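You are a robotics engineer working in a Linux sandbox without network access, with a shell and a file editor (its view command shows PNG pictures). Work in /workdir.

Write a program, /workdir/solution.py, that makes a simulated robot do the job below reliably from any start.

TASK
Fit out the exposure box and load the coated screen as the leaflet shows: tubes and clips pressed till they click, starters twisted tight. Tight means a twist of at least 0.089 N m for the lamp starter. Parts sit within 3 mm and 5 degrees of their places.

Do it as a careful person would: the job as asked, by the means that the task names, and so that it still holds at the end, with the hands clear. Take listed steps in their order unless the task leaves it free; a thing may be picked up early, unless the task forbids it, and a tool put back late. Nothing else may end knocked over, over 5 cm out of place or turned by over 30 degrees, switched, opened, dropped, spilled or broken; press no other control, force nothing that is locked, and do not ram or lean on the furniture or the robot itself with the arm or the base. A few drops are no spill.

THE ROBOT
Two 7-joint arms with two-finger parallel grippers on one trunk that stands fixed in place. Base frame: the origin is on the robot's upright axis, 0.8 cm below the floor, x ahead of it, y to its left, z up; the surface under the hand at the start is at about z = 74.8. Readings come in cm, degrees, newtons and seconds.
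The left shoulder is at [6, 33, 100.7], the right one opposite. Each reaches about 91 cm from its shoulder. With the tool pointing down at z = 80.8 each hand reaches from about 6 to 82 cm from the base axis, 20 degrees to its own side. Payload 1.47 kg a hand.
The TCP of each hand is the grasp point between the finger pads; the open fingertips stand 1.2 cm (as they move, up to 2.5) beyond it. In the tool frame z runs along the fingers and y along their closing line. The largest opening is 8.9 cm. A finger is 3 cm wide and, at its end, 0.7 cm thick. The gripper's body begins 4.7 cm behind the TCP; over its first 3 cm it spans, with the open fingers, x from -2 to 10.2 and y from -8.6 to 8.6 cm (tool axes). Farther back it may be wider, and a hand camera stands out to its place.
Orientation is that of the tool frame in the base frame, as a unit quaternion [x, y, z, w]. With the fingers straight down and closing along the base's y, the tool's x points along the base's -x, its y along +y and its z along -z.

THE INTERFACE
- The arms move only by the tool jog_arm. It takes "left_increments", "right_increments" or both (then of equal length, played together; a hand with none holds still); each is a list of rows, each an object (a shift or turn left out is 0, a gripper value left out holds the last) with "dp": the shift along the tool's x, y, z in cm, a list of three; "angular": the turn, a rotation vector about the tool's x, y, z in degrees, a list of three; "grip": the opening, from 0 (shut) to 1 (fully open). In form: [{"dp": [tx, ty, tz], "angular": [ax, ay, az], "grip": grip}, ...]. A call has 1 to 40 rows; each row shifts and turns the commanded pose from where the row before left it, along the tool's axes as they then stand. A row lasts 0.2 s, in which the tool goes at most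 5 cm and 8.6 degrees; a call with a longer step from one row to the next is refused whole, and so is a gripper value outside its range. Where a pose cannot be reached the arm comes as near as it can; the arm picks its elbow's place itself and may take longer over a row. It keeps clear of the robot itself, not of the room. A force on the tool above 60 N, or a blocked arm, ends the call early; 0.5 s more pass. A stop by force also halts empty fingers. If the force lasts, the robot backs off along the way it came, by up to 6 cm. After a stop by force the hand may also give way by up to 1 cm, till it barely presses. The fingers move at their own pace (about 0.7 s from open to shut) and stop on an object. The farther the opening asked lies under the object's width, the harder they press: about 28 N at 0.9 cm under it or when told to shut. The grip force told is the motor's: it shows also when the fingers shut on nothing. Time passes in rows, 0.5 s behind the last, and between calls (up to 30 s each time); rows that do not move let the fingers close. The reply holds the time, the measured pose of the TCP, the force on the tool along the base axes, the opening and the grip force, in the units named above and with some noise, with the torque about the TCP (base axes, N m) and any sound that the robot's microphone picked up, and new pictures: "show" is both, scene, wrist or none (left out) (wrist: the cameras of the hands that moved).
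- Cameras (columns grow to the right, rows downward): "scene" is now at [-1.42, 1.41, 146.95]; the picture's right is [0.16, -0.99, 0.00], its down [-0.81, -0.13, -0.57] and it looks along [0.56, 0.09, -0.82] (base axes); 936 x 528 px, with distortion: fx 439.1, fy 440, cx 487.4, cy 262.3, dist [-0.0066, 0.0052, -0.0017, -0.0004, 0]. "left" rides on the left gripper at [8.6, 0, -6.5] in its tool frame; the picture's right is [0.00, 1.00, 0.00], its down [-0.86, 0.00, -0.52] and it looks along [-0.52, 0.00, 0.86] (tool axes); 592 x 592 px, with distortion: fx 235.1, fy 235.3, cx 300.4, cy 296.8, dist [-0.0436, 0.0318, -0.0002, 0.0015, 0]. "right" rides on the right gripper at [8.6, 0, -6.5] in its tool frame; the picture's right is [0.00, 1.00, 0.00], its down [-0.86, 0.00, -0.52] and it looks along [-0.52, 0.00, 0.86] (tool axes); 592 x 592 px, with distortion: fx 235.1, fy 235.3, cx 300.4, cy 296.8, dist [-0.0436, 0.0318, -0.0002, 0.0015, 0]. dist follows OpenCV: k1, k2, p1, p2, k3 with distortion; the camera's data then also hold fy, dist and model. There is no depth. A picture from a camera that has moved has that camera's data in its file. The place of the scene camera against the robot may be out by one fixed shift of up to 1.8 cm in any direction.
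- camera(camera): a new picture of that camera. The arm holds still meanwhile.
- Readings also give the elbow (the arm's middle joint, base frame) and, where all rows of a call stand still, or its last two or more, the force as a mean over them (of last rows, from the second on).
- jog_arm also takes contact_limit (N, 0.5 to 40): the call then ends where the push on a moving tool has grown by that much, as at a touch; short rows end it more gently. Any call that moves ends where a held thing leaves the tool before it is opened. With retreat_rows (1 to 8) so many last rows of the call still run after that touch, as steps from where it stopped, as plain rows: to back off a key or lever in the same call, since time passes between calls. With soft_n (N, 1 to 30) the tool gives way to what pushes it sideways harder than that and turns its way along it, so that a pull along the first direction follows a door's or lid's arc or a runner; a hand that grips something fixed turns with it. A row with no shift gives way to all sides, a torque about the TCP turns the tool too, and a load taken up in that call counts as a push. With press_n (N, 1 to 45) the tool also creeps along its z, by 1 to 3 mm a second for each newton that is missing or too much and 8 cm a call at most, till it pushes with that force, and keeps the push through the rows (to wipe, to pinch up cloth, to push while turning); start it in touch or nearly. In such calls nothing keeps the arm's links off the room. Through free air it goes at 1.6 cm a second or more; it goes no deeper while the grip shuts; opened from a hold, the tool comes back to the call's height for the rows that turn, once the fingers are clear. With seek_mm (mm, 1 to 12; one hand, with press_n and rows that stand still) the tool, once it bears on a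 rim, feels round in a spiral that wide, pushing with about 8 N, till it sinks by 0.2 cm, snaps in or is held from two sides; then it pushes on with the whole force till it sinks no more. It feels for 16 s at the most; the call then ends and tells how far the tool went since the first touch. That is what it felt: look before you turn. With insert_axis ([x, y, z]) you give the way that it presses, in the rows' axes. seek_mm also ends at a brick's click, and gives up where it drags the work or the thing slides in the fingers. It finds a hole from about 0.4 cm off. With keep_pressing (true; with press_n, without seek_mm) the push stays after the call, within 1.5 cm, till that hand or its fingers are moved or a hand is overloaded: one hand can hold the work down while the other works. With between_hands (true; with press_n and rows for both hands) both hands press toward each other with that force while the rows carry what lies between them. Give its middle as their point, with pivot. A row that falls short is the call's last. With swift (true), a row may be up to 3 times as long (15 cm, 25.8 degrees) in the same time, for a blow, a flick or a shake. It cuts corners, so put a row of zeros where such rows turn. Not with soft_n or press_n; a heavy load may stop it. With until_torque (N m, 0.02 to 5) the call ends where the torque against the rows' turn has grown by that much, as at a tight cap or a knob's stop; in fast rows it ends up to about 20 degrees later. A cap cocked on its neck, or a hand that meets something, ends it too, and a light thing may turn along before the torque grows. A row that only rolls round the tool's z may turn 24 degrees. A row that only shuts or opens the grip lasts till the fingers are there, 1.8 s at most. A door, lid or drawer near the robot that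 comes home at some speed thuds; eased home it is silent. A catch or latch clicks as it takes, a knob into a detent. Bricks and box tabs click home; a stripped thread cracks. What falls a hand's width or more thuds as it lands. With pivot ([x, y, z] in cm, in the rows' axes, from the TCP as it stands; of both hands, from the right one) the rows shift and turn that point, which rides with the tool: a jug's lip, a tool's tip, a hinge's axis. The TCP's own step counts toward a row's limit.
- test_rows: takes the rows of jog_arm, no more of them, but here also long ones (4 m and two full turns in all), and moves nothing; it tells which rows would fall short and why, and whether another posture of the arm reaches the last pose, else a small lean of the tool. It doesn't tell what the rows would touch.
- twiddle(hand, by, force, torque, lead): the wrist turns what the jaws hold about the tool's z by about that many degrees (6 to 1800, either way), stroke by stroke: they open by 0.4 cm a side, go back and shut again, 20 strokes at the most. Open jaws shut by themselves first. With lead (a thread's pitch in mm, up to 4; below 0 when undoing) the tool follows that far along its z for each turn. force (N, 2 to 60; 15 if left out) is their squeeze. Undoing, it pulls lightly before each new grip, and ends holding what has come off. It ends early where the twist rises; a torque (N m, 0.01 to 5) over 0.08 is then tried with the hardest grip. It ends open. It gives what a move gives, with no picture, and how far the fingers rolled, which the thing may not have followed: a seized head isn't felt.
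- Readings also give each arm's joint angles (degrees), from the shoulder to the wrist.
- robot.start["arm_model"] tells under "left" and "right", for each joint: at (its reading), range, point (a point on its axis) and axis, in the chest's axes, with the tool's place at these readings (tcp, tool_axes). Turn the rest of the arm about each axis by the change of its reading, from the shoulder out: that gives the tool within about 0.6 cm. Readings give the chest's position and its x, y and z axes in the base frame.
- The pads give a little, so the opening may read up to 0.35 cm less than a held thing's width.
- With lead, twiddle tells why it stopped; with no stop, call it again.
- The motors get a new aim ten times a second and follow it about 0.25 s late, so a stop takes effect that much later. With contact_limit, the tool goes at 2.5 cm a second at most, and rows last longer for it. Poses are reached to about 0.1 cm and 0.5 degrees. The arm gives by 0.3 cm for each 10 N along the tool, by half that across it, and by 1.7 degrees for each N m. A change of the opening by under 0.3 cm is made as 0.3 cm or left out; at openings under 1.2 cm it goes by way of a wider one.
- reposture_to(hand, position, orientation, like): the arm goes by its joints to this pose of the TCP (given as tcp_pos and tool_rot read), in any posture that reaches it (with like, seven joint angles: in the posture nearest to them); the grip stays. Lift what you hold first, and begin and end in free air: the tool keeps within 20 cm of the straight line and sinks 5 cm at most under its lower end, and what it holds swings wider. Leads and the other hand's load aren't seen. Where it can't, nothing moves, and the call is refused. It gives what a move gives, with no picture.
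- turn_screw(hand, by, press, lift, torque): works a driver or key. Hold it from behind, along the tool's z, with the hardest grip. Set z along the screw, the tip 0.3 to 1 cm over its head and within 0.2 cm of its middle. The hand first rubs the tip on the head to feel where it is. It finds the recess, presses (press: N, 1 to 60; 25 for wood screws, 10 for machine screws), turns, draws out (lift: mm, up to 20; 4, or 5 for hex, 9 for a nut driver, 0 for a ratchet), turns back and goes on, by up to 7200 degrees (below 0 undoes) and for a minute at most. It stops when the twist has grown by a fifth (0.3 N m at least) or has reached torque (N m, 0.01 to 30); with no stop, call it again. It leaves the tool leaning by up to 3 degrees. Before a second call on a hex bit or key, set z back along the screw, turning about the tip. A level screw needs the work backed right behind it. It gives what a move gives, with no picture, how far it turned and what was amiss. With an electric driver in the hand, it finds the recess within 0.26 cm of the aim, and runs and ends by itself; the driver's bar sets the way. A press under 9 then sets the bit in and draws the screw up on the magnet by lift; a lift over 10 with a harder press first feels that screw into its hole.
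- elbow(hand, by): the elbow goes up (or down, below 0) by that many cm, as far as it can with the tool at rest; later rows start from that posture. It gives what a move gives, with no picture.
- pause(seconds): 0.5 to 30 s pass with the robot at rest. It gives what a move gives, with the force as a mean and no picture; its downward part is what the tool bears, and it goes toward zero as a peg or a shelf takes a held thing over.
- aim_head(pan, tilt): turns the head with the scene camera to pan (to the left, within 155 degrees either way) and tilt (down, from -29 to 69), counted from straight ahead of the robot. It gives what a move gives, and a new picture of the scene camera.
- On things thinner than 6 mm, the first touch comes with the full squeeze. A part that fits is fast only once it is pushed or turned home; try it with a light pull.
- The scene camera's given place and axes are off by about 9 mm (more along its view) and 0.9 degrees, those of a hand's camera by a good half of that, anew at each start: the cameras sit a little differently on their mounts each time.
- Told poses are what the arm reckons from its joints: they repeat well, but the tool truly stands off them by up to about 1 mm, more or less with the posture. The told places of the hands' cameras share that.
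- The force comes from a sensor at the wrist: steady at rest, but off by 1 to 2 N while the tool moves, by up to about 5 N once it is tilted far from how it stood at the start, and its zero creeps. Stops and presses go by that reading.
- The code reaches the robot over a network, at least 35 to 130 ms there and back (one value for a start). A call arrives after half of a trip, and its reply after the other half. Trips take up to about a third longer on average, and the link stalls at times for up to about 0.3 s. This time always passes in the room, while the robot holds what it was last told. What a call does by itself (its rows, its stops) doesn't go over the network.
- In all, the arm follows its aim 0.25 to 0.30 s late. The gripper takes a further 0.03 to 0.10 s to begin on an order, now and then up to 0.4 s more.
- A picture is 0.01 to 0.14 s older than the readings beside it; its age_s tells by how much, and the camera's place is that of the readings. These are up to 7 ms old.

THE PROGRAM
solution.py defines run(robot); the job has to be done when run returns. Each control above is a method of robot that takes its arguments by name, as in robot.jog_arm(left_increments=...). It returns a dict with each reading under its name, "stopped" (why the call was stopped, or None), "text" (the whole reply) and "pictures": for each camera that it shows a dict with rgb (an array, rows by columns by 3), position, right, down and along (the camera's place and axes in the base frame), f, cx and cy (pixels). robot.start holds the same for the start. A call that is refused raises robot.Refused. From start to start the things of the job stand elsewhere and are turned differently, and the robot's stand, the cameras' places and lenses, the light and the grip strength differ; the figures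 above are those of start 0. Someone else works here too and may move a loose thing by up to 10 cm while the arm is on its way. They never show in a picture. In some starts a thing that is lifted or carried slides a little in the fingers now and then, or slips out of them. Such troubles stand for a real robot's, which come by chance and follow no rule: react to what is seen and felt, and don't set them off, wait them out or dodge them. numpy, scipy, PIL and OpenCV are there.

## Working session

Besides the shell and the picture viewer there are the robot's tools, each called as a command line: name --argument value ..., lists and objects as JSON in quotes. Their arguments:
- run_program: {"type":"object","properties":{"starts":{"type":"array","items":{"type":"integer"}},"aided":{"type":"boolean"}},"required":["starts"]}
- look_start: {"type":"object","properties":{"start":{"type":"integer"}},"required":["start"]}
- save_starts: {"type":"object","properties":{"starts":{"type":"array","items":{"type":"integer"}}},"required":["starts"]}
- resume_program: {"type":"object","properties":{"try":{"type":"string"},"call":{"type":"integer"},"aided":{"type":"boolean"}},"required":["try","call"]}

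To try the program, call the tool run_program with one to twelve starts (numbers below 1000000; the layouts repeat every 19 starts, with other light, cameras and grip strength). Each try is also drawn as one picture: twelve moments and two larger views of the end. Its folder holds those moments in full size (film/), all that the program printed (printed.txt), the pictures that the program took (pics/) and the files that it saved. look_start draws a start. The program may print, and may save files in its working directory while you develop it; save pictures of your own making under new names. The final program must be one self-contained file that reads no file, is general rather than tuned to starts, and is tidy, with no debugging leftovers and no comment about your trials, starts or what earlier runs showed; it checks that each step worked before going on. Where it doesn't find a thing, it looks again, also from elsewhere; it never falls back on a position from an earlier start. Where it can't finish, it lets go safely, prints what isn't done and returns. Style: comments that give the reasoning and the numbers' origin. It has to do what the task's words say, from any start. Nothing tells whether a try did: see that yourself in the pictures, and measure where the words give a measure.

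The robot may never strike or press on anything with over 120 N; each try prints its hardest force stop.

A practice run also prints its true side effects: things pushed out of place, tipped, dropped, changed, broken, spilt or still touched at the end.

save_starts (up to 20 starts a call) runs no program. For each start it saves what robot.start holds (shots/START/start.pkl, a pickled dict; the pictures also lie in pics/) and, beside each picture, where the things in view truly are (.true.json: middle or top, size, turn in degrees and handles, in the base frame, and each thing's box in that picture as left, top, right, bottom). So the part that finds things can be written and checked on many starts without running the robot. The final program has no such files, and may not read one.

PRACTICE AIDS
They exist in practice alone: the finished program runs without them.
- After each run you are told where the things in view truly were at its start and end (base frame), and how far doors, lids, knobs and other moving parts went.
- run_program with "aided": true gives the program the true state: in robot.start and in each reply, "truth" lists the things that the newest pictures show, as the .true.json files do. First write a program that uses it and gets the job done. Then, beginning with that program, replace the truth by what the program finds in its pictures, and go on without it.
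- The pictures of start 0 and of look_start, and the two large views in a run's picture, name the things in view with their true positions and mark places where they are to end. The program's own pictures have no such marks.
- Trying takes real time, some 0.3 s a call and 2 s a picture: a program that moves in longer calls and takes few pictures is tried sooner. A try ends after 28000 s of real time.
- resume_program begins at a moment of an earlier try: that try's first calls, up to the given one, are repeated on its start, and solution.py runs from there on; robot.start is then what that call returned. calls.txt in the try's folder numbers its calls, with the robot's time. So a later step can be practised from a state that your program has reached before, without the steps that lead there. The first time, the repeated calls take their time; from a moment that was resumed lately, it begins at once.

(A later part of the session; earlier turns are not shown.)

View /workdir/tmp/a.png

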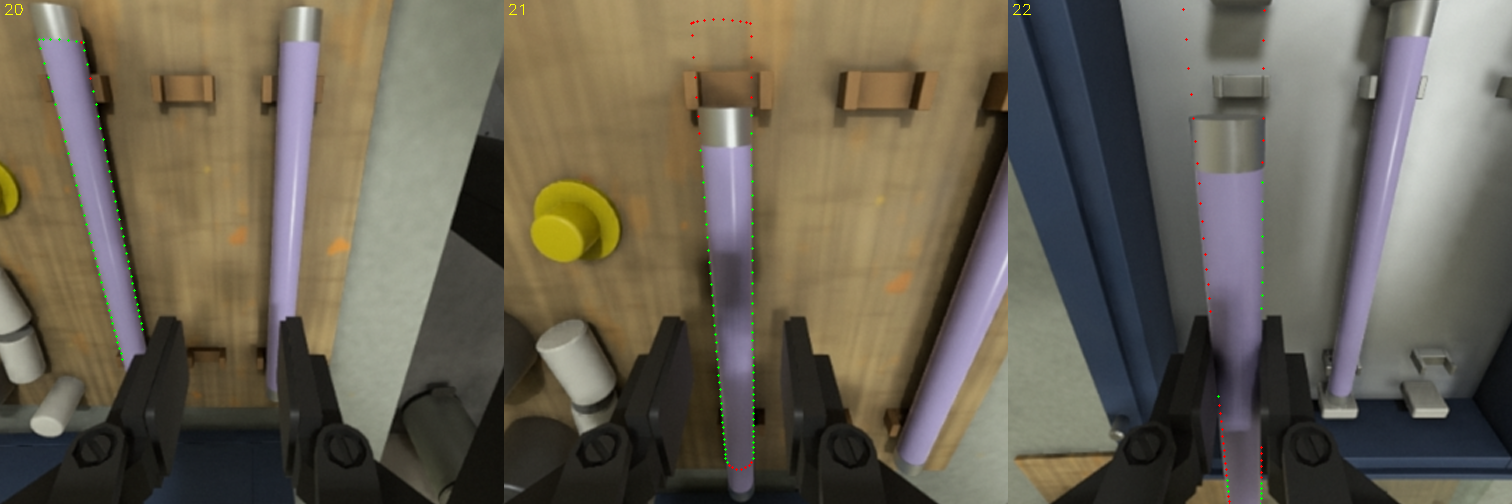

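```bash
cd /workdir && wc -l dev/p*.py && cat dev/build.sh && cat dev/p1_geom.py
```

```text
  254 dev/p1_geom.py
  171 dev/p2_models.py
  292 dev/p3_vision.py
  202 dev/p4_arm.py
  337 dev/p5_bench.py
  439 dev/p6_job.py
   13 dev/pic.py
 1708 total
#!/bin/bash
# usage: build.sh [extra file]  -> solution.py
cd /workdir; cat dev/p[0-9]*_*.py $1 > solution.py; python3 -m py_compile solution.py && wc -l solution.py
import collections
import contextlib
import copy
import functools
import itertools
import re

import cv2
import numpy as np
from scipy.spatial.transform import Rotation

UP = np.array([0.0, 0.0, 1.0])


# ---------------------------------------------------------------- geometry

def vec(*values):
    return np.array(values, float)


def norm(v):
    return float(np.linalg.norm(v))


def unit(v):
    v = np.asarray(v, float)
    return v / np.maximum(np.linalg.norm(v, axis=-1, keepdims=True), 1e-12)


def wrap(degrees, period=360.0):
    return (degrees + period / 2) % period - period / 2


def heading(v):
    return float(np.degrees(np.arctan2(v[1], v[0])))


def turn(rotvec):
    """Rotation matrix of a rotation vector in degrees."""
    return cv2.Rodrigues(np.radians(np.asarray(rotvec, float)))[0]


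def turn_of(R):
    return Rotation.from_matrix(R).as_rotvec(degrees=True)


def angle_between(a, b):
    return float(np.degrees(np.arccos(np.clip(np.dot(unit(a), unit(b)), -1, 1))))


def swing(a, b):
    """The least turn that takes direction a to direction b."""
    return unit(np.cross(a, b)) * angle_between(a, b)


class Pose:
    """A rigid frame; pose @ pose chains frames, pose(points) maps points out of it."""

    def __init__(self, p=(0, 0, 0), R=None):
        self.p = np.array(p, float)
        self.R = np.eye(3) if R is None else np.array(R, float)

    def __matmul__(self, other):
        return Pose(self(other.p), self.R @ other.R)

    def __call__(self, points):
        return np.asarray(points, float) @ self.R.T + self.p

    def inv(self):
        return Pose(-self.R.T @ self.p, self.R.T)

    def local(self, points):
        return (np.asarray(points, float) - self.p) @ self.R

    def moved(self, shift):
        return Pose(self.p + shift, self.R)

    def nudged(self, step, pivot=None):
        """Shifted by step[:3] and turned by step[3:] about the pivot or its own origin, in outer axes."""
        pivot, R = self.p if pivot is None else pivot, turn(step[3:])
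        return Pose(pivot + R @ (self.p - pivot) + step[:3], R @ self.R)

    def step_to(self, other):
        return np.r_[other.p - self.p, turn_of(other.R @ self.R.T)]

    @property
    def yaw(self):
        return heading(self.R[:, 0])

    @property
    def axis(self):
        return self.R[:, 2]


def flat(p=(0, 0, 0), yaw=0.0):
    return Pose(p, turn([0, 0, yaw]))


def lying(p=(0, 0, 0)):
    """The frame of a round thing on its side: its z along x, its x down."""
    return Pose(p, turn([0, 90, 0]))


def aimed(p, yaw, lean=(0, 0)):
    """Tool pose, fingers down, with its camera facing `yaw`, leant about its level x and y axes.

    A positive lean about y brings the camera's side of the hand up."""
    return Pose(p, turn([0, 0, yaw]) @ turn([lean[0], lean[1], 0]) @ np.diag([-1.0, 1.0, -1.0]))


def yaw_and_lean(pose):
    """The inverse of aimed()."""
    lean = swing(-UP, pose.axis)
    yaw = heading(turn(-lean) @ -pose.R[:, 0])
    return yaw, (turn([0, 0, -yaw]) @ lean)[:2]


class Block:
    """A cuboid along the axes of its thing."""

    def __init__(self, paint, x, y, z):
        span = np.sort(np.array([x, y, z], float), axis=1)
        self.paint, self.middle, self.half = paint, span.mean(1), (span[:, 1] - span[:, 0]) / 2

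    def hit(self, origin, rays):
        inverse = 1 / np.where(np.abs(rays) < 1e-9, 1e-9, rays)
        mid, reach = (self.middle - origin) * inverse, self.half * np.abs(inverse)
        near, far = (mid - reach).max(1), (mid + reach).min(1)
        return np.where((near < far) & (near > 0), near, np.inf)

    def distance(self, points):
        q = np.abs(points - self.middle) - self.half
        return np.linalg.norm(np.maximum(q, 0), axis=-1) + np.minimum(q.max(-1), 0)

    def cloud(self):
        """Points all through it, the closer together the smaller it is."""
        steps = [np.linspace(-h, h, 2 * int(np.sqrt(h) + 0.6) + 1) for h in self.half]
        return np.array(list(itertools.product(*steps))) + self.middle

    def edges(self, eye, spacing):
        """Points and directions along the edges that have a face toward the eye."""
        points, tangents, side = [np.zeros((0, 3))], [np.zeros((0, 3))], eye - self.middle
        for a, b, c in ((0, 1, 2), (1, 2, 0), (2, 0, 1)):
            length = self.half[a] - 0.15  # corners are rounded, so stay off them
            if length < 0.1:
                continue
            n = min(int(2 * length / spacing) + 1, 40)
            for sb, sc in itertools.product((-1, 1), repeat=2):
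                if sb * side[b] > self.half[b] or sc * side[c] > self.half[c]:
                    p = np.empty((n, 3))
                    p[:, a] = (2 * np.arange(n) + 1 - n) / n * length
                    p[:, b], p[:, c] = sb * self.half[b], sc * self.half[c]
                    points.append(p + self.middle)
                    tangents.append(np.tile(np.eye(3)[a], (n, 1)))
        return np.vstack(points), np.vstack(tangents)


class Drum:
    """A cylinder along the z of its thing; with a bore, a ring."""

    def __init__(self, paint, radius, z, at=(0, 0), bore=0.0):
        self.paint, self.radius, self.bore = paint, radius, bore
        self.middle, self.half = vec(*at, (z[0] + z[1]) / 2), vec(radius, radius, abs(z[1] - z[0]) / 2)

    def hit(self, origin, rays):
        o = origin - self.middle
        a = np.maximum((rays[:, :2] ** 2).sum(1), 1e-12)
        mid = -(rays[:, :2] @ o[:2]) / a
        miss = o[:2] @ o[:2] - a * mid ** 2
        inverse = 1 / np.where(np.abs(rays[:, 2]) < 1e-9, 1e-9, rays[:, 2])
        chord = np.sqrt(np.maximum(self.radius ** 2 - miss, 0) / a)
        near = np.maximum(mid - chord, -o[2] * inverse - self.half[2] * np.abs(inverse))
        far = np.minimum(mid + chord, -o[2] * inverse + self.half[2] * np.abs(inverse))
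        if self.bore:
            chord = np.sqrt(np.maximum(self.bore ** 2 - miss, 0) / a)
            near = np.where(np.abs(near - mid) < chord, mid + chord, near)
        return np.where((near < far) & (near > 0), near, np.inf)

    def distance(self, points):
        p = points - self.middle
        radial = np.hypot(p[..., 0], p[..., 1])
        side = np.maximum(radial - self.radius, self.bore - radial) if self.bore else radial - self.radius
        cap = np.abs(p[..., 2]) - self.half[2]
        return np.hypot(np.maximum(side, 0), np.maximum(cap, 0)) + np.minimum(np.maximum(side, cap), 0)

    def cloud(self):
        ring = [vec(0, 0, 0)] + [flat(yaw=yaw)([self.radius, 0, 0]) for yaw in range(0, 360, 45)]
        heights = np.linspace(-self.half[2], self.half[2], 2 * int(np.sqrt(self.half[2]) + 0.7) + 1)
        return np.array([p + z * UP for p in ring for z in heights]) + self.middle

    def edges(self, eye, spacing):
        """Points and directions along the rims and the two lines where the side turns away."""
        n = int(np.clip(2 * np.pi * self.radius / spacing, 16, 48))
        angles = np.arange(n) * 2 * np.pi / n
        radial = np.c_[np.cos(angles), np.sin(angles), np.zeros(n)]
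        points, tangents = [], []
        for radius, end in itertools.product({self.radius, self.bore} - {0.0}, (-1, 1)):
            points.append(radial * radius + end * self.half[2] * UP)
            tangents.append(np.cross(UP, radial))
        side = (eye - self.middle)[:2]
        if norm(side) > self.radius:
            n = min(int(2 * self.half[2] / spacing) + 1, 40)
            heights = (2 * np.arange(n) + 1 - n) / n * self.half[2]
            for sign in (-1, 1):
                a = np.arctan2(side[1], side[0]) + sign * np.arccos(self.radius / norm(side))
                points.append(self.radius * vec(np.cos(a), np.sin(a), 0) + heights[:, None] * UP)
                tangents.append(np.tile(UP, (n, 1)))
        return np.vstack(points) + self.middle, np.vstack(tangents)


class Thing:
    """Solids that move together."""

    def __init__(self, solids, pose, kind=None):
        self.solids, self.pose, self.kind = solids, pose, kind
        self.ends_known = self.upside_down = False  # a starter's ends look alike; only its socket tells
        low = np.min([s.middle - s.half for s in solids], 0)
        high = np.max([s.middle + s.half for s in solids], 0)
        self.hull = Block(None, *zip(low, high))

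    def cloud(self):
        return np.vstack([s.cloud() for s in self.solids])

    def at(self, pose):
        twin = copy.copy(self)
        twin.pose = pose
        return twin

    def distance(self, points, beyond=3.0):
        """Signed distance of points; farther than `beyond`, that to the bounding block."""
        local = self.pose.local(points)
        result = self.hull.distance(local)
        near = result < beyond
        if near.any():
            local = local[near]
            result[near] = np.min([s.distance(local) for s in self.solids], 0)
        return result


def cast(things, origin, rays):
    """For each ray: the distance to the first solid, its paint and the index of its thing."""
    depth, paint, owner = np.full(len(rays), np.inf), np.zeros(len(rays), int), np.full(len(rays), -1)
    for k, thing in enumerate(things):
        o, d = thing.pose.local(origin), rays @ thing.pose.R
        inside = thing.hull.distance(o) <= 0
        some = np.arange(len(rays)) if inside else np.flatnonzero(thing.hull.hit(o, d) < depth)
        if len(some):
            for solid in thing.solids:
                if solid.paint != CLEAR:
                    t = solid.hit(o, d[some])
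                    first = t < depth[some]
                    depth[some[first]], paint[some[first]], owner[some[first]] = t[first], solid.paint, k
    return depth, paint, owner
```

```bash
cd /workdir && cat dev/p2_models.py
```

```text
# ---------------------------------------------------------------- the parts
# All sizes are in cm, as measured on the parts with the hands' cameras and fingers.

# Paints, the more telling ones last. HIDES only covers things and CLEAR is seen through.
# SHINY may look lighter or darker than what is behind it.
CLEAR, HIDES, UNKNOWN, PLAIN, WOOD, WHITE, SHINY, STEEL, BLACK, LILAC, BLUE, GREEN, YELLOW = range(-2, 11)
BOARD = 0.6  # the parts are laid out on boards this thick, or beside them on the bench
SIDES = (-1, 1)
END_FOR_END = Pose(R=turn([180, 0, 0]))
CAMERA = vec(8.6, 0, -6.5)  # a hand's camera in the tool frame


def both(half, middle=0.0):
    return middle - half, middle + half


def frame(paint, outer, inner, z):
    """Four bars round an opening; outer and inner are half sizes."""
    return [bar for k in SIDES for bar in (Block(paint, both(outer[0]), (k * inner[1], k * outer[1]), z),
                                           Block(paint, (k * inner[0], k * outer[0]), both(inner[1]), z))]


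def tip_length(width):
    """How far the fingertips stand beyond the TCP: they swing on links of 5.5 cm."""
    return float(np.sqrt(5.5 ** 2 - (width / 2 - 0.9) ** 2) - 3.0)


def gripper(width, pads=HIDES):
    """The gripper's parts in the tool frame."""
    tip = tip_length(width)
    solids = [Block(HIDES, both(2.2), both(5.2), (-16, -5.0))]
    for side in SIDES:
        for paint, half, y, z in ((pads, 1.5, (0.04, 0.78), (-3.8, -0.12)), (HIDES, 1.3, (0.7, 1.3), (-3.9, -0.8)),
                                  (HIDES, 1.55, (0.2, 1.6), (-5.0, -3.7)), (HIDES, 1.6, (0.2, 2.1), (-7.5, -3.9)),
                                  (HIDES, 0.8, (1.0, 4.15), (-9.5, -4.4))):
            solids.append(Block(paint, both(half), side * (width / 2 + vec(*y)), tip + vec(*z)))
    return solids


@functools.lru_cache(None)
def hand_cloud(width):
    """Points all over the hand: the gripper, its camera and stalk, its motor and the wrist."""
    return Thing(gripper(width) + [
        Block(HIDES, (6.0, 10.6), both(2.3), (-9.0, -4.7)), Block(HIDES, (2.0, 10.6), both(1.0), (-17.0, -9.0)),
        Block(HIDES, (-5.5, 3.8), both(5.2), (-18.0, -8.0)), Drum(HIDES, 5.5, (-32.0, -18.0))], Pose()).cloud


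@functools.lru_cache(None)
def jaw_cloud(width):
    """Points all through the gap between the pads, where nothing but the part itself may be pinched."""
    return Block(HIDES, both(1.6), both(2), tip_length(width) + vec(-2.5, -0.3)).cloud() * [1, width / 4 + 0.15, 1]


class Hold:
    """A way to hold a part: the tool's pose in the part's frame, and the width between the pads."""

    def __init__(self, tool, width, cost):
        self.tool, self.width, self.cost = tool, width, cost


def pinch(point, width, yaw=0.0, lean=0.0, cost=0.0, level=Pose()):
    """The hold whose fingers reach down to `point`, which is given in the frame `level`.

    Leaning fingers pinch nearer to their low corner, which covers more of the part."""
    R = aimed(point, yaw, (0, lean)).R
    off = -np.clip(lean / 25, -0.8, 0.8)
    tip = vec(*point) + UP * (1.5 - abs(off)) * np.sin(np.radians(abs(lean)))
    return Hold(level @ Pose(tip - R @ vec(off, 0, tip_length(width)), R), width, cost)


class Kind:
    """A sort of thing.

    rests: its poses on a level surface. period: the turn about its z after which it looks the
    same (0 if it is round). cell: the grid it is searched on, about half its smallest plain
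    feature. seats: where it belongs, in the frame of its base. lead: how far above its seat it
    first comes between its guides. sought: shapes for the search to look for instead of its outline."""

    def __init__(self, name, solids, period, cell, rests=(Pose(),), base=None, seats=(), lead=0.0, holds=(),
                 sought=()):
        self.name, self.solids, self.period, self.cell, self.rests = name, solids, period, cell, rests
        self.base, self.seats, self.lead, self.holds = base, seats, lead, holds
        self.sought = [[solid] for solid in sought] or [solids]

    def at(self, pose):
        return Thing(self.solids, pose, self)

    def twins(self, pose, either_end=False):
        """The poses in which it looks just as in this one."""
        if not self.period and abs(pose.axis[2]) < 0.99:  # a round thing's x is counted from straight down
            pose = pose @ flat(yaw=heading(-UP @ pose.R))
        ends = [pose, pose @ END_FOR_END] if either_end else [pose]
        return [end @ flat(yaw=yaw) for end in ends for yaw in range(0, 360, self.period or 15)]


# The box's frame: on the bench under its middle, x toward the end with the sockets.
LANES = (-6.2, 0.0, 6.2)
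STUDS = [(j * 11.0, k * 13.1) for j in SIDES for k in SIDES]
BOX = Kind("exposure box", [
    Block(PLAIN, both(15.8), both(11.0), (0, 1.6)),
    *frame(BLUE, (17.5, 14.0), (17.0, 12.2), (0, 6.7)), *frame(BLUE, (17.0, 12.2), (15.8, 11.0), (1.6, 6.15)),
    *(Drum(WHITE, 0.33, (6.7, 7.8), stud) for stud in STUDS),
    *(Drum(BLACK, 1.44, (1.6, 2.6), (12.2, y)) for y in LANES),
    *(Block(HIDES, both(0.4, x), both(1.1, y), (1.6, top))
      for y in LANES for x, top in ((8.2, 4.2), (-14.2, 4.2), (5.0, 3.1), (-11.0, 3.1)))], 360, 1.0)

# An A3 sheet that leans back and faces the reader within 45 degrees; a thing to keep clear of.
LEAFLET = Kind("leaflet", [Block(WHITE, (0, 30.5), both(21.0), (-0.3, 0))], 90, 1.0,
               rests=[Pose([0, 0, 0.3], turn([0, -60, 0]))])

TUBE = Kind("lamp tube", [Drum(LILAC, 0.78, both(9.6)), Drum(PLAIN, 0.7, both(10.6))], 0, 0.5,
            rests=[lying([0, 0, 1.3])], base=BOX, seats=[lying([-3.0, y, 3.1]) for y in LANES], lead=1.9,
            holds=[pinch((0, 0, low), 1.6, 0, lean, cost, lying().inv())
                   for low, cost in ((-0.9, 0), (-0.5, 1)) for lean in (0, 15, 30)])

# A starter's z points from its foot to its top. It goes into its socket held from above.
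STARTER = Kind("lamp starter", [Drum(SHINY, 1.07, both(1.68)), Drum(SHINY, 0.95, both(1.8))], 0, 0.35,
               sought=[Drum(WHITE, 1.07, both(1.8))], rests=[flat([0, 0, 1.8]), lying([0, 0, 1.07])],
               base=BOX, seats=[flat([12.2, y, 3.9]) for y in LANES], lead=0.5,
               holds=[pinch((0, 0, 0.2), 2.1, 0, lean) for lean in (0, 12, 24, 33)])
# One that lies is taken across its foot half, which leaves the top half free for the other hand.
CROSSWISE = pinch((-1.5, 0, -0.8), 2.1, level=lying().inv())
# Where that hold has no room, it is first fetched out: by its sides or its ends, with the hand off to one side.
FETCHING = [pinch(flat(yaw=yaw)([k * off, 0, -0.85]), width, yaw, k * lean, off + yaw / 180, lying().inv())
            for width, yaw in ((2.1, 0), (3.6, 90)) for k in SIDES
            for off, lean in ((0.2, 0), (1.1, 0), (0.4, 15), (1.7, 15), (0.4, 30), (1.2, 30))]

PANE = Kind("acrylic pane", [
    Block(PLAIN, both(16.8), both(12.0), (0, 0.5)), Block(BLACK, both(9.77), both(1.9), (0.5, 0.52)),
    *(Block(BLACK, both(2.45), both(0.6, k * 10.6), (0.5, 3.1)) for k in SIDES),
    *(Block(BLACK, j * vec(*x), k * vec(*y), (0.5, 0.85)) for j in SIDES for k in SIDES
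      for x, y in (((15.15, 15.65), (6.0, 8.15)), ((13.5, 15.15), (7.65, 8.15))))], 180, 0.6,
    base=BOX, seats=[flat([0, 0, 6.2])], lead=0.8,
    holds=[pinch((0, 10.6, 0.8), 1.2, yaw, lean) for yaw in (0, 180) for lean in (0, 15, 30)])

SCREEN = Kind("coated screen", [Block(GREEN, both(12.5), both(5.0), (0, 0.1)),
                                *frame(WOOD, (15.0, 7.5), (12.5, 5.0), (0, 2.2))], 180, 0.8,
              base=PANE, seats=[flat([0, 0, 0.5])], lead=0.6,
              holds=[pinch((x, y, 0.5), 2.5, along + back, lean, cost)
                     for x, y, along, cost in ((0, 6.25, 0, 0), (7, 6.25, 0, 1.5), (-7, 6.25, 0, 1.5),
                                               (13.75, 0, 90, 0.5), (13.75, 2.2, 90, 1), (13.75, -2.2, 90, 1))
                     for back in (0, 180) for lean in (0, 15, 30, 42)])

PAD = Kind("pressure pad", [
    Block(BLACK, both(12.25), both(4.75), (0, 2.65)), Block(WOOD, both(12.25), both(4.75), (2.65, 3.0)),
    Block(WOOD, both(2.5), both(0.8), (3.0, 5.6)),
    *(Drum(BLACK, 2.72, (3.0, 3.3), (k * 8.0, 0), bore=2.33) for k in SIDES)], 180, 0.4,
    base=SCREEN, seats=[flat([0, 0, 0.17])], lead=2.1,
    holds=[pinch((0, 0, 3.5), width, yaw, lean, cost)
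           for width, yaw, cost in ((1.6, 0, 0), (5.0, 90, 1)) for lean in (0, 15, 28, 40, 52)])

CLIP = Kind("pane clip", [Drum(YELLOW, 1.6, (0, 0.3)), Drum(YELLOW, 0.88, (0.3, 1.9))], 0, 0.4,
            base=BOX, seats=[flat([*stud, 6.72]) for stud in STUDS], lead=1.1,
            holds=[pinch((0, 0, 0.5), 1.8, 0, lean) for lean in (0, 12, 24, 36, -12, -24)])

WEIGHT = Kind("steel weight", [Drum(STEEL, 2.2, (0, 3.7)), Drum(SHINY, 2.17, (3.7, 3.8)), Drum(STEEL, 0.6, (3.8, 5.0)),
                               Drum(SHINY, 1.2, (5.05, 6.0)), Drum(SHINY, 1.0, (6.0, 6.2))], 0, 0.45,
              # It is about as grey as the bench; what stands out is light tops over a dark side.
              sought=[Drum(STEEL, 2.5, (0, 1.0)), Drum(WHITE, 2.2, (3.7, 3.8)), Drum(WHITE, 1.15, (6.15, 6.25))],
              base=PAD, seats=[flat([k * 8.0, 0, 3.0]) for k in SIDES], lead=0.35,
              holds=[pinch((0, 0, 4.25), 2.4, 0, lean) for lean in (0, 12, 24, 36, -12)])

ORDER = (TUBE, STARTER, PANE, CLIP, SCREEN, PAD, WEIGHT)  # the steps of the leaflet

# The two cradles and the piece of board under a tube that waits, in a level frame at the tube's middle.
RACK = [Block(CLEAR, both(9.0), both(3.0), (-1.9, -1.3)),
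        *(Block(CLEAR, both(0.7, k * 7.3), both(1.4), (-1.3, 0.0)) for k in SIDES)]
# The robot's own trunk and shoulders, which a carried part must not sweep into.
TRUNK = [Drum(CLEAR, 16.0, (0, 150)), Block(CLEAR, (-5, 14), both(42), (84, 112))]
```

```bash
cd /workdir && cat dev/p3_vision.py
```

```text
# ---------------------------------------------------------------- seeing

MOUNT_SIGMA = vec(0.4, 0.4, 0.4, 0.6, 0.6, 0.6)  # how far a hand's camera may sit off, in cm and degrees


class View:
    """One picture, with the camera's place and maps of how much each pixel looks like each paint."""

    def __init__(self, picture, mount=None, hand=None):
        self.rgb = picture["rgb"].astype(np.float32)
        axes = np.array([picture["right"], picture["down"], picture["along"]], float).T
        self.told = Pose(picture["position"], Rotation.from_matrix(axes).as_matrix())
        self.focal = vec(picture["f"], picture.get("fy", picture["f"]))
        self.centre = vec(picture["cx"], picture["cy"])
        self.dist = np.array(picture.get("dist", np.zeros(5)), float)
        self.size = vec(self.rgb.shape[1], self.rgb.shape[0])
        self.mount = mount or Mount()
        self.hand = hand or []  # the gripper's own parts, which hide what is behind them
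        self.soft = cv2.GaussianBlur(self.rgb, (0, 0), 0.7)
        # Logarithms of colour ratios do not change with the light's strength. The bench is
        # grey, so its median takes out the colour cast. The 4 keeps noise in the dark small.
        r, g, b = np.moveaxis(np.log(self.soft + 4), 2, 0)
        light, red, blue = np.log(self.soft.mean(2) + 4), r - g, b - g
        grey = (light > 4.1) & (light < 5.4) & (np.abs(red) < 0.16) & (np.abs(blue + 0.1) < 0.18)
        for _ in range(2):
            if grey.sum() > 500:
                light, red, blue = (m - np.median(m[grey]) for m in (light, red, blue))
                grey &= (np.abs(red) < 0.06) & (np.abs(blue) < 0.08)
        self.light, self.red, self.blue, self.maps = light, red, blue, {}

    def likeness(self, paint):
        """A map that rises by about 1 from the usual surroundings into this paint."""
        if paint not in self.maps:
            self.maps[paint] = self.make_likeness(paint)
        return self.maps[paint]

    def make_likeness(self, paint):
        light, red, blue = self.light, self.red, self.blue
        if paint == YELLOW:
            return np.clip((-blue - 0.3) / 0.6, 0, 1.5)
        if paint == GREEN:
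            return np.clip(-red / 0.7, -0.3, 1)
        if paint == BLUE:
            return np.clip((blue - red) / 0.5, 0, 1)
        if paint == LILAC:
            return np.clip((blue + 0.5 * red) / 0.3, -0.5, 1.2)
        if paint == BLACK:
            return -light / 0.8
        if paint == STEEL:
            return (np.minimum(blue - red, 0.1) - 0.6 * light) / 0.5
        if paint == WHITE:
            return (1.5 * np.minimum(blue - red, 0.0) + light) / 0.5
        return np.clip((red - blue) / 0.4, 0, 2)

    @property
    def pose(self):
        return self.told @ self.mount.error

    def project(self, points, pose=None):
        q = (pose or self.pose).local(points)
        depth = np.maximum(q[..., 2], 0.1)
        x, y = np.clip(q[..., 0] / depth, -2, 2), np.clip(q[..., 1] / depth, -2, 2)
        k1, k2, p1, p2, k3 = self.dist
        r2 = x * x + y * y
        k = 1 + r2 * (k1 + r2 * (k2 + r2 * k3))
        return np.stack([x * k + 2 * p1 * x * y + p2 * (r2 + 2 * x * x),
                         y * k + 2 * p2 * x * y + p1 * (r2 + 2 * y * y)], -1) * self.focal + self.centre

    def rays(self, pixels):
        spot = ((np.asarray(pixels, float) - self.centre) / self.focal).reshape(-1, 1, 2)
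        spot = cv2.undistortPointsIter(spot, np.eye(3), self.dist, None, None, (3, 20, 1e-7)).reshape(-1, 2)
        return unit(np.c_[spot, np.ones(len(spot))]) @ self.pose.R.T

    def depths(self, things):
        """How far every eighth pixel sees before one of the things, or the hand, is in the way."""
        grid = np.mgrid[4:self.size[0]:8, 4:self.size[1]:8].T
        depth = cast([*self.hand, *things], self.pose.p, self.rays(grid))[0].reshape(grid.shape[:2])
        return cv2.erode(np.minimum(depth, 1e3).astype(np.float32), np.ones((2, 2)))

    def shows(self, pixels, border=4):
        return ((pixels > border) & (pixels < self.size - 1 - border)).all(-1)

    def sees(self, point, things):
        """Whether a point is well inside the picture, with none of the things in front of it."""
        way = point - self.pose.p
        hidden = cast([*self.hand, *things], self.pose.p, unit(way)[None])[0][0] < norm(way)
        return self.shows(self.project(point), 15) and not hidden


class Mount:
    """How a camera truly sits against its told place, in the camera's own axes."""

    def __init__(self):
        self.error = Pose()


def sample(image, pixels):
    """Values of an image at an (n, m, 2) array of pixel places."""
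    return cv2.remap(image, pixels.astype(np.float32), None, cv2.INTER_LINEAR, borderMode=cv2.BORDER_REPLICATE)


def borders(thing, eye, grain, scene):
    """Points on the thing's edges where the paint changes, for an eye that resolves `grain` radians.

    Returns the points, their tangents, the way out of the more telling paint, and that paint."""
    spacing = 4 * grain * norm(thing.pose.p - eye)
    local, tangent = (np.vstack(a) for a in zip(*(
        s.edges(thing.pose.local(eye), spacing) for s in thing.solids if s.paint > PLAIN)))
    points, tangent = thing.pose(local), tangent @ thing.pose.R.T
    rays = unit(points - eye)
    across = unit(np.cross(rays, tangent))
    far, paint, _ = cast(scene, eye, np.vstack([rays, rays - 1.3 * grain * across, rays + 1.3 * grain * across]))
    _, one, other = paint.reshape(3, -1)
    keep = (far[:len(rays)] > np.linalg.norm(points - eye, axis=1) - 0.06) & (one != other)
    keep &= (np.minimum(one, other) >= UNKNOWN) & (np.maximum(one, other) > PLAIN)
    return [a[keep] for a in (points, tangent, across * np.sign(one - other)[:, None], np.maximum(one, other))]


def outline(thing, view, others):
    """The borders in a view: points in the thing's frame, their outward normals in the picture, paints."""
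    points, tangent, out, paint = borders(thing, view.pose.p, 1 / view.focal[0], {thing, *others, *view.hand})
    here = view.project(points)
    along = unit(view.project(points + 0.02 * tangent) - here)
    normal = np.c_[-along[:, 1], along[:, 0]]
    normal *= np.sign((normal * (view.project(points + 0.02 * out) - here)).sum(1))[:, None]
    shown = view.shows(here)
    return thing.pose.local(points[shown]), normal[shown], paint[shown]


def find_edges(view, pixels, normal, paint, reach):
    """Along each normal: how far off the edge lies (pixels), and how clear it is (0 to 1).

    The paint's likeness picks the edge. The step in plain colour then fixes it to a fraction
    of a pixel, since ratios lean toward the darker side."""
    steps = np.arange(-reach - 3, reach + 3.01, 0.5)
    line = pixels[:, None] + steps[:, None] * normal[:, None]
    along = np.c_[-normal[:, 1], normal[:, 0]][:, None]
    fall = np.zeros((len(pixels), len(steps) - 12))
    for p in np.unique(paint):
        for look in (WHITE, STEEL) if p == SHINY else (p,):
            profile = sum(sample(view.likeness(look), (line + k * along)[paint == p]) for k in (-1, 0, 1)) / 3
            fall[paint == p] = np.maximum(fall[paint == p], profile[:, 3:-9] - profile[:, 9:-3])
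    best = np.argmax(np.minimum(fall, 0.8 + 0.1 * fall) * np.exp(-0.5 * (steps[6:-6] / reach) ** 2), 1)
    rows = np.arange(len(best))
    clear = np.clip((fall[rows, best] - 0.08) / 0.25, 0, 1)
    colour = sum(sample(view.soft, line + k * along) for k in (-0.8, 0, 0.8))
    near = colour[rows[:, None], best[:, None] + np.arange(13)]
    step = unit(near[:, 10] - near[:, 2])
    slope = ((near[:, 2:] - near[:, :-2]) * step[:, None]).sum(2)
    top = 2 + np.argmax(slope[:, 2:-2], 1)
    a, b, c = (slope[rows, top + k] for k in (-2, 0, 2))
    fine = np.clip((a - c) / np.minimum(2 * (a - 2 * b + c), -1e-6), -0.5, 0.5)
    return steps[best + 1 + top] + fine, clear


def fit(thing, views, others, sigma, reaches=(6, 3, 2, 2), about=None, riders=(), mount=None):
    """Move the thing, and its riders with it, till the outline lies on the pictures' edges.

    sigma tells how far it may be off: shifts (cm) and turns (degrees), in the frame `about` if one is
    given. With `mount`, that camera's error is solved for as well, from the thing and the finger pads.
    Returns the thing's new pose and the share of its outline that was found there."""
    about = about or Pose(thing.pose.p)
    basis = np.kron(np.eye(2), about.R) * np.asarray(sigma, float)
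    others = [t for t in others if t is not thing and t not in riders]
    first_error = mount.error if mount else None
    x = np.zeros(12 if mount else 6)
    pose, share = thing.pose, 0.0

    def poses(x):
        return thing.pose.nudged(basis @ x[:6], about.p), first_error.nudged(MOUNT_SIGMA * x[6:]) if mount else None

    def misses(x):
        moved, error = poses(x)
        return np.concatenate([((v.project(points if fixed else moved(points), v.told @ error if v.mount is mount else None)
                                 - edge) * normal).sum(1) for v, fixed, points, normal, edge, _ in found])

    for reach in reaches:
        group = [t.at(pose @ thing.pose.inv() @ t.pose) for t in (thing, *riders)]
        found, worth = [], []
        for view in views:
            for seen in group + (view.hand if view.mount is mount else []):
                fixed = seen not in group
                local, normal, paint = outline(seen, view, [] if fixed else others + group)
                if len(local):
                    points = seen.pose(local)
                    pixels = view.project(points)
                    off, clear = find_edges(view, pixels, normal, paint, reach)
                    found.append((view, fixed, points if fixed else pose.local(points), normal,
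                                  pixels + off[:, None] * normal, clear))
                    # Points of one outline share their errors, so each counts less the more there are.
                    worth.append(clear * (4 / len(views) if fixed else 2) / np.sqrt(len(clear)))
        if sum(len(f[2]) for f in found) < 8:
            return pose, 0.0
        clear = np.concatenate([f[5] for f in found])
        miss = misses(x)
        slopes = np.array([misses(x + 1e-3 * e) - miss for e in np.eye(len(x))]).T / 1e-3
        step = np.zeros(len(x))
        for scale in (0.7, 0.5, 0.35, 0.25, 0.25):  # false edges lose their weight bit by bit
            weight = np.concatenate(worth) / (1 + ((miss + slopes @ step) / (scale * reach)) ** 2) ** 2
            step = -np.linalg.solve(slopes.T @ (slopes * weight[:, None]) + np.eye(len(x)),
                                    slopes.T @ (weight * miss) + x)
        x += step
        share = float(np.mean(clear * (np.abs(miss + slopes @ step) < 1.0)))
        pose, error = poses(x)
        if mount:
            mount.error = error
    return pose, share


def fit_in_hand(part, tool, view, others, suspect):
    """The pose of a held part, from the camera of the hand that holds it.

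    Mostly it sits as it was taken, which is known better than one picture can tell. But held off
    its middle it sags, by up to 6 degrees in a weak grip, and it can slide or turn between the pads.
    Edges behind it can feign that, so it is looked into only where there is cause to suspect it."""
    pinched = tool @ Pose([0, 0, 1.5])
    sag = np.cross(UP, part.pose.p - pinched.p) / 10  # a unit vector at a lever of 10 cm
    slack = np.r_[0, 0, 0, np.abs(sag @ tool.R)]
    pose, share = fit(part, [view], others, slack + (0.08, 0.04, 0.05, 0.5, 1.0, 0.3), (8, 4, 3, 2), pinched)
    local, normal, _ = outline(part.at(pose), view, others)
    best, lead = pose if share > SURE else part.pose, 0.03
    steps = [np.r_[0, 0, 0, degrees * sag] for degrees in (2, 4, 6, 8) if norm(sag) > 0.3 and share < 0.75]
    if suspect or share < SURE / 2:
        steps += [np.r_[ahead * tool.R[:, 0] - down * UP, 0, 0, 0] for ahead in (-0.6, 0, 0.6) for down in (0, 0.6)]
        steps += [np.r_[0, 0, 0, degrees * tool.R[:, 1]] for degrees in (-8, -4, 4, 8)]
    for step in steps if len(local) else ():
        other, better = fit(part.at(pose.nudged(step, pinched.p)), [view], others,
                            slack + (0.3, 0.04, 0.2, 0.5, 2.0, 0.3), (8, 4, 3, 2), pinched)
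        # Of the points that tell the two poses apart, a third more must speak for the new one.
        apart = np.abs(((view.project(other(local)) - view.project(pose(local))) * normal).sum(1)) > 1.5
        gain = better - share - apart.mean() / 3
        if gain > lead and apart.sum() > 4:
            best, lead = other, gain
    return best


def level_maps(views, depths, paints, grid, z):
    """For each paint, a map of the level plane at height z: its mean likeness over the views.

    Also tells how many views see each place."""
    points = np.dstack([grid, np.full(grid.shape[:2], z)])
    total, count = {paint: 0.0 for paint in paints}, 0.0
    for view, depth in zip(views, depths):
        pixels = view.project(points)
        limit = cv2.remap(depth, (pixels / 8 - 0.5).astype(np.float32), None, cv2.INTER_NEAREST)
        seen = view.shows(pixels) & (np.linalg.norm(points - view.pose.p, axis=2) < limit)
        count = count + seen
        for paint in paints:
            total[paint] = total[paint] + seen * sample(view.likeness(paint), pixels)
    return {paint: (total[paint] / np.where(count, count, np.nan)).astype(np.float32) for paint in paints}, count


def suggest(kind, rest, views, known, ground, area, number):
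    """The poses in an area at which such a thing stands out most, resting so on a ground at that height.

    Pairs of probes straddle its outline as seen from above, each at the height of its own edge.
    They are slid over the level maps at every yaw."""
    cell, depths = kind.cell, [view.depths(known) for view in views]
    grid = np.stack(np.meshgrid(*(np.arange(*span, cell) for span in area), indexing="ij"), -1)
    nx, ny = grid.shape[:2]
    shapes = [Thing(solids, rest) for solids in kind.sought]
    points, _, out, paint = map(np.concatenate, zip(*(borders(s, 400 * UP, cell / 1600, [s]) for s in shapes)))
    some = np.concatenate([np.random.default_rng(0).choice(np.flatnonzero(paint == p), min(n, 40), replace=False)
                           for p, n in zip(*np.unique(paint, return_counts=True))])
    points, out, paint = points[some], out[some], paint[some]
    level = np.round(points[:, 2] / cell).astype(int)
    radius = np.hypot(points[:, 0], points[:, 1]).max()
    rim = int(radius / cell) + 4
    maps = {}
    for k in set(level):
        means, count = level_maps(views, depths, set(paint[level == k]), grid, ground + k * cell)
        maps.update({(p, k): np.pad(mean, rim, constant_values=np.nan) for p, mean in means.items()})
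    period = kind.period or (0 if rest.axis[2] > 0.9 else 180)
    best, best_yaw = np.zeros((2, nx, ny), np.float32)
    for yaw in np.arange(-period / 2, period / 2 + 0.1, np.degrees(cell / radius)):
        score = np.zeros((nx, ny), np.float32)
        inner, outer = (np.round(flat(yaw=yaw)(points + gap * cell * out)[:, :2] / cell).astype(int) + rim
                        for gap in (-0.7, 1.2))
        for p, k, (a, b), (c, d) in zip(paint, level, inner, outer):
            rise = maps[p, k][a:a + nx, b:b + ny] - maps[p, k][c:c + nx, d:d + ny]
            score += np.fmax(rise / (np.abs(rise) + 0.25), -0.2)  # no pair may outvote the rest
        best_yaw[score > best] = yaw
        best = np.maximum(best, score)
    best *= count / (count + 2)  # what few views see is more often chance
    found = []
    while len(found) < number and best.max() > 0:
        a, b = np.unravel_index(np.argmax(best), best.shape)
        found.append(flat([*grid[a, b], ground], best_yaw[a, b]) @ rest)
        best[max(a - 3, 0):a + 4, max(b - 3, 0):b + 4] = 0
    return found
```

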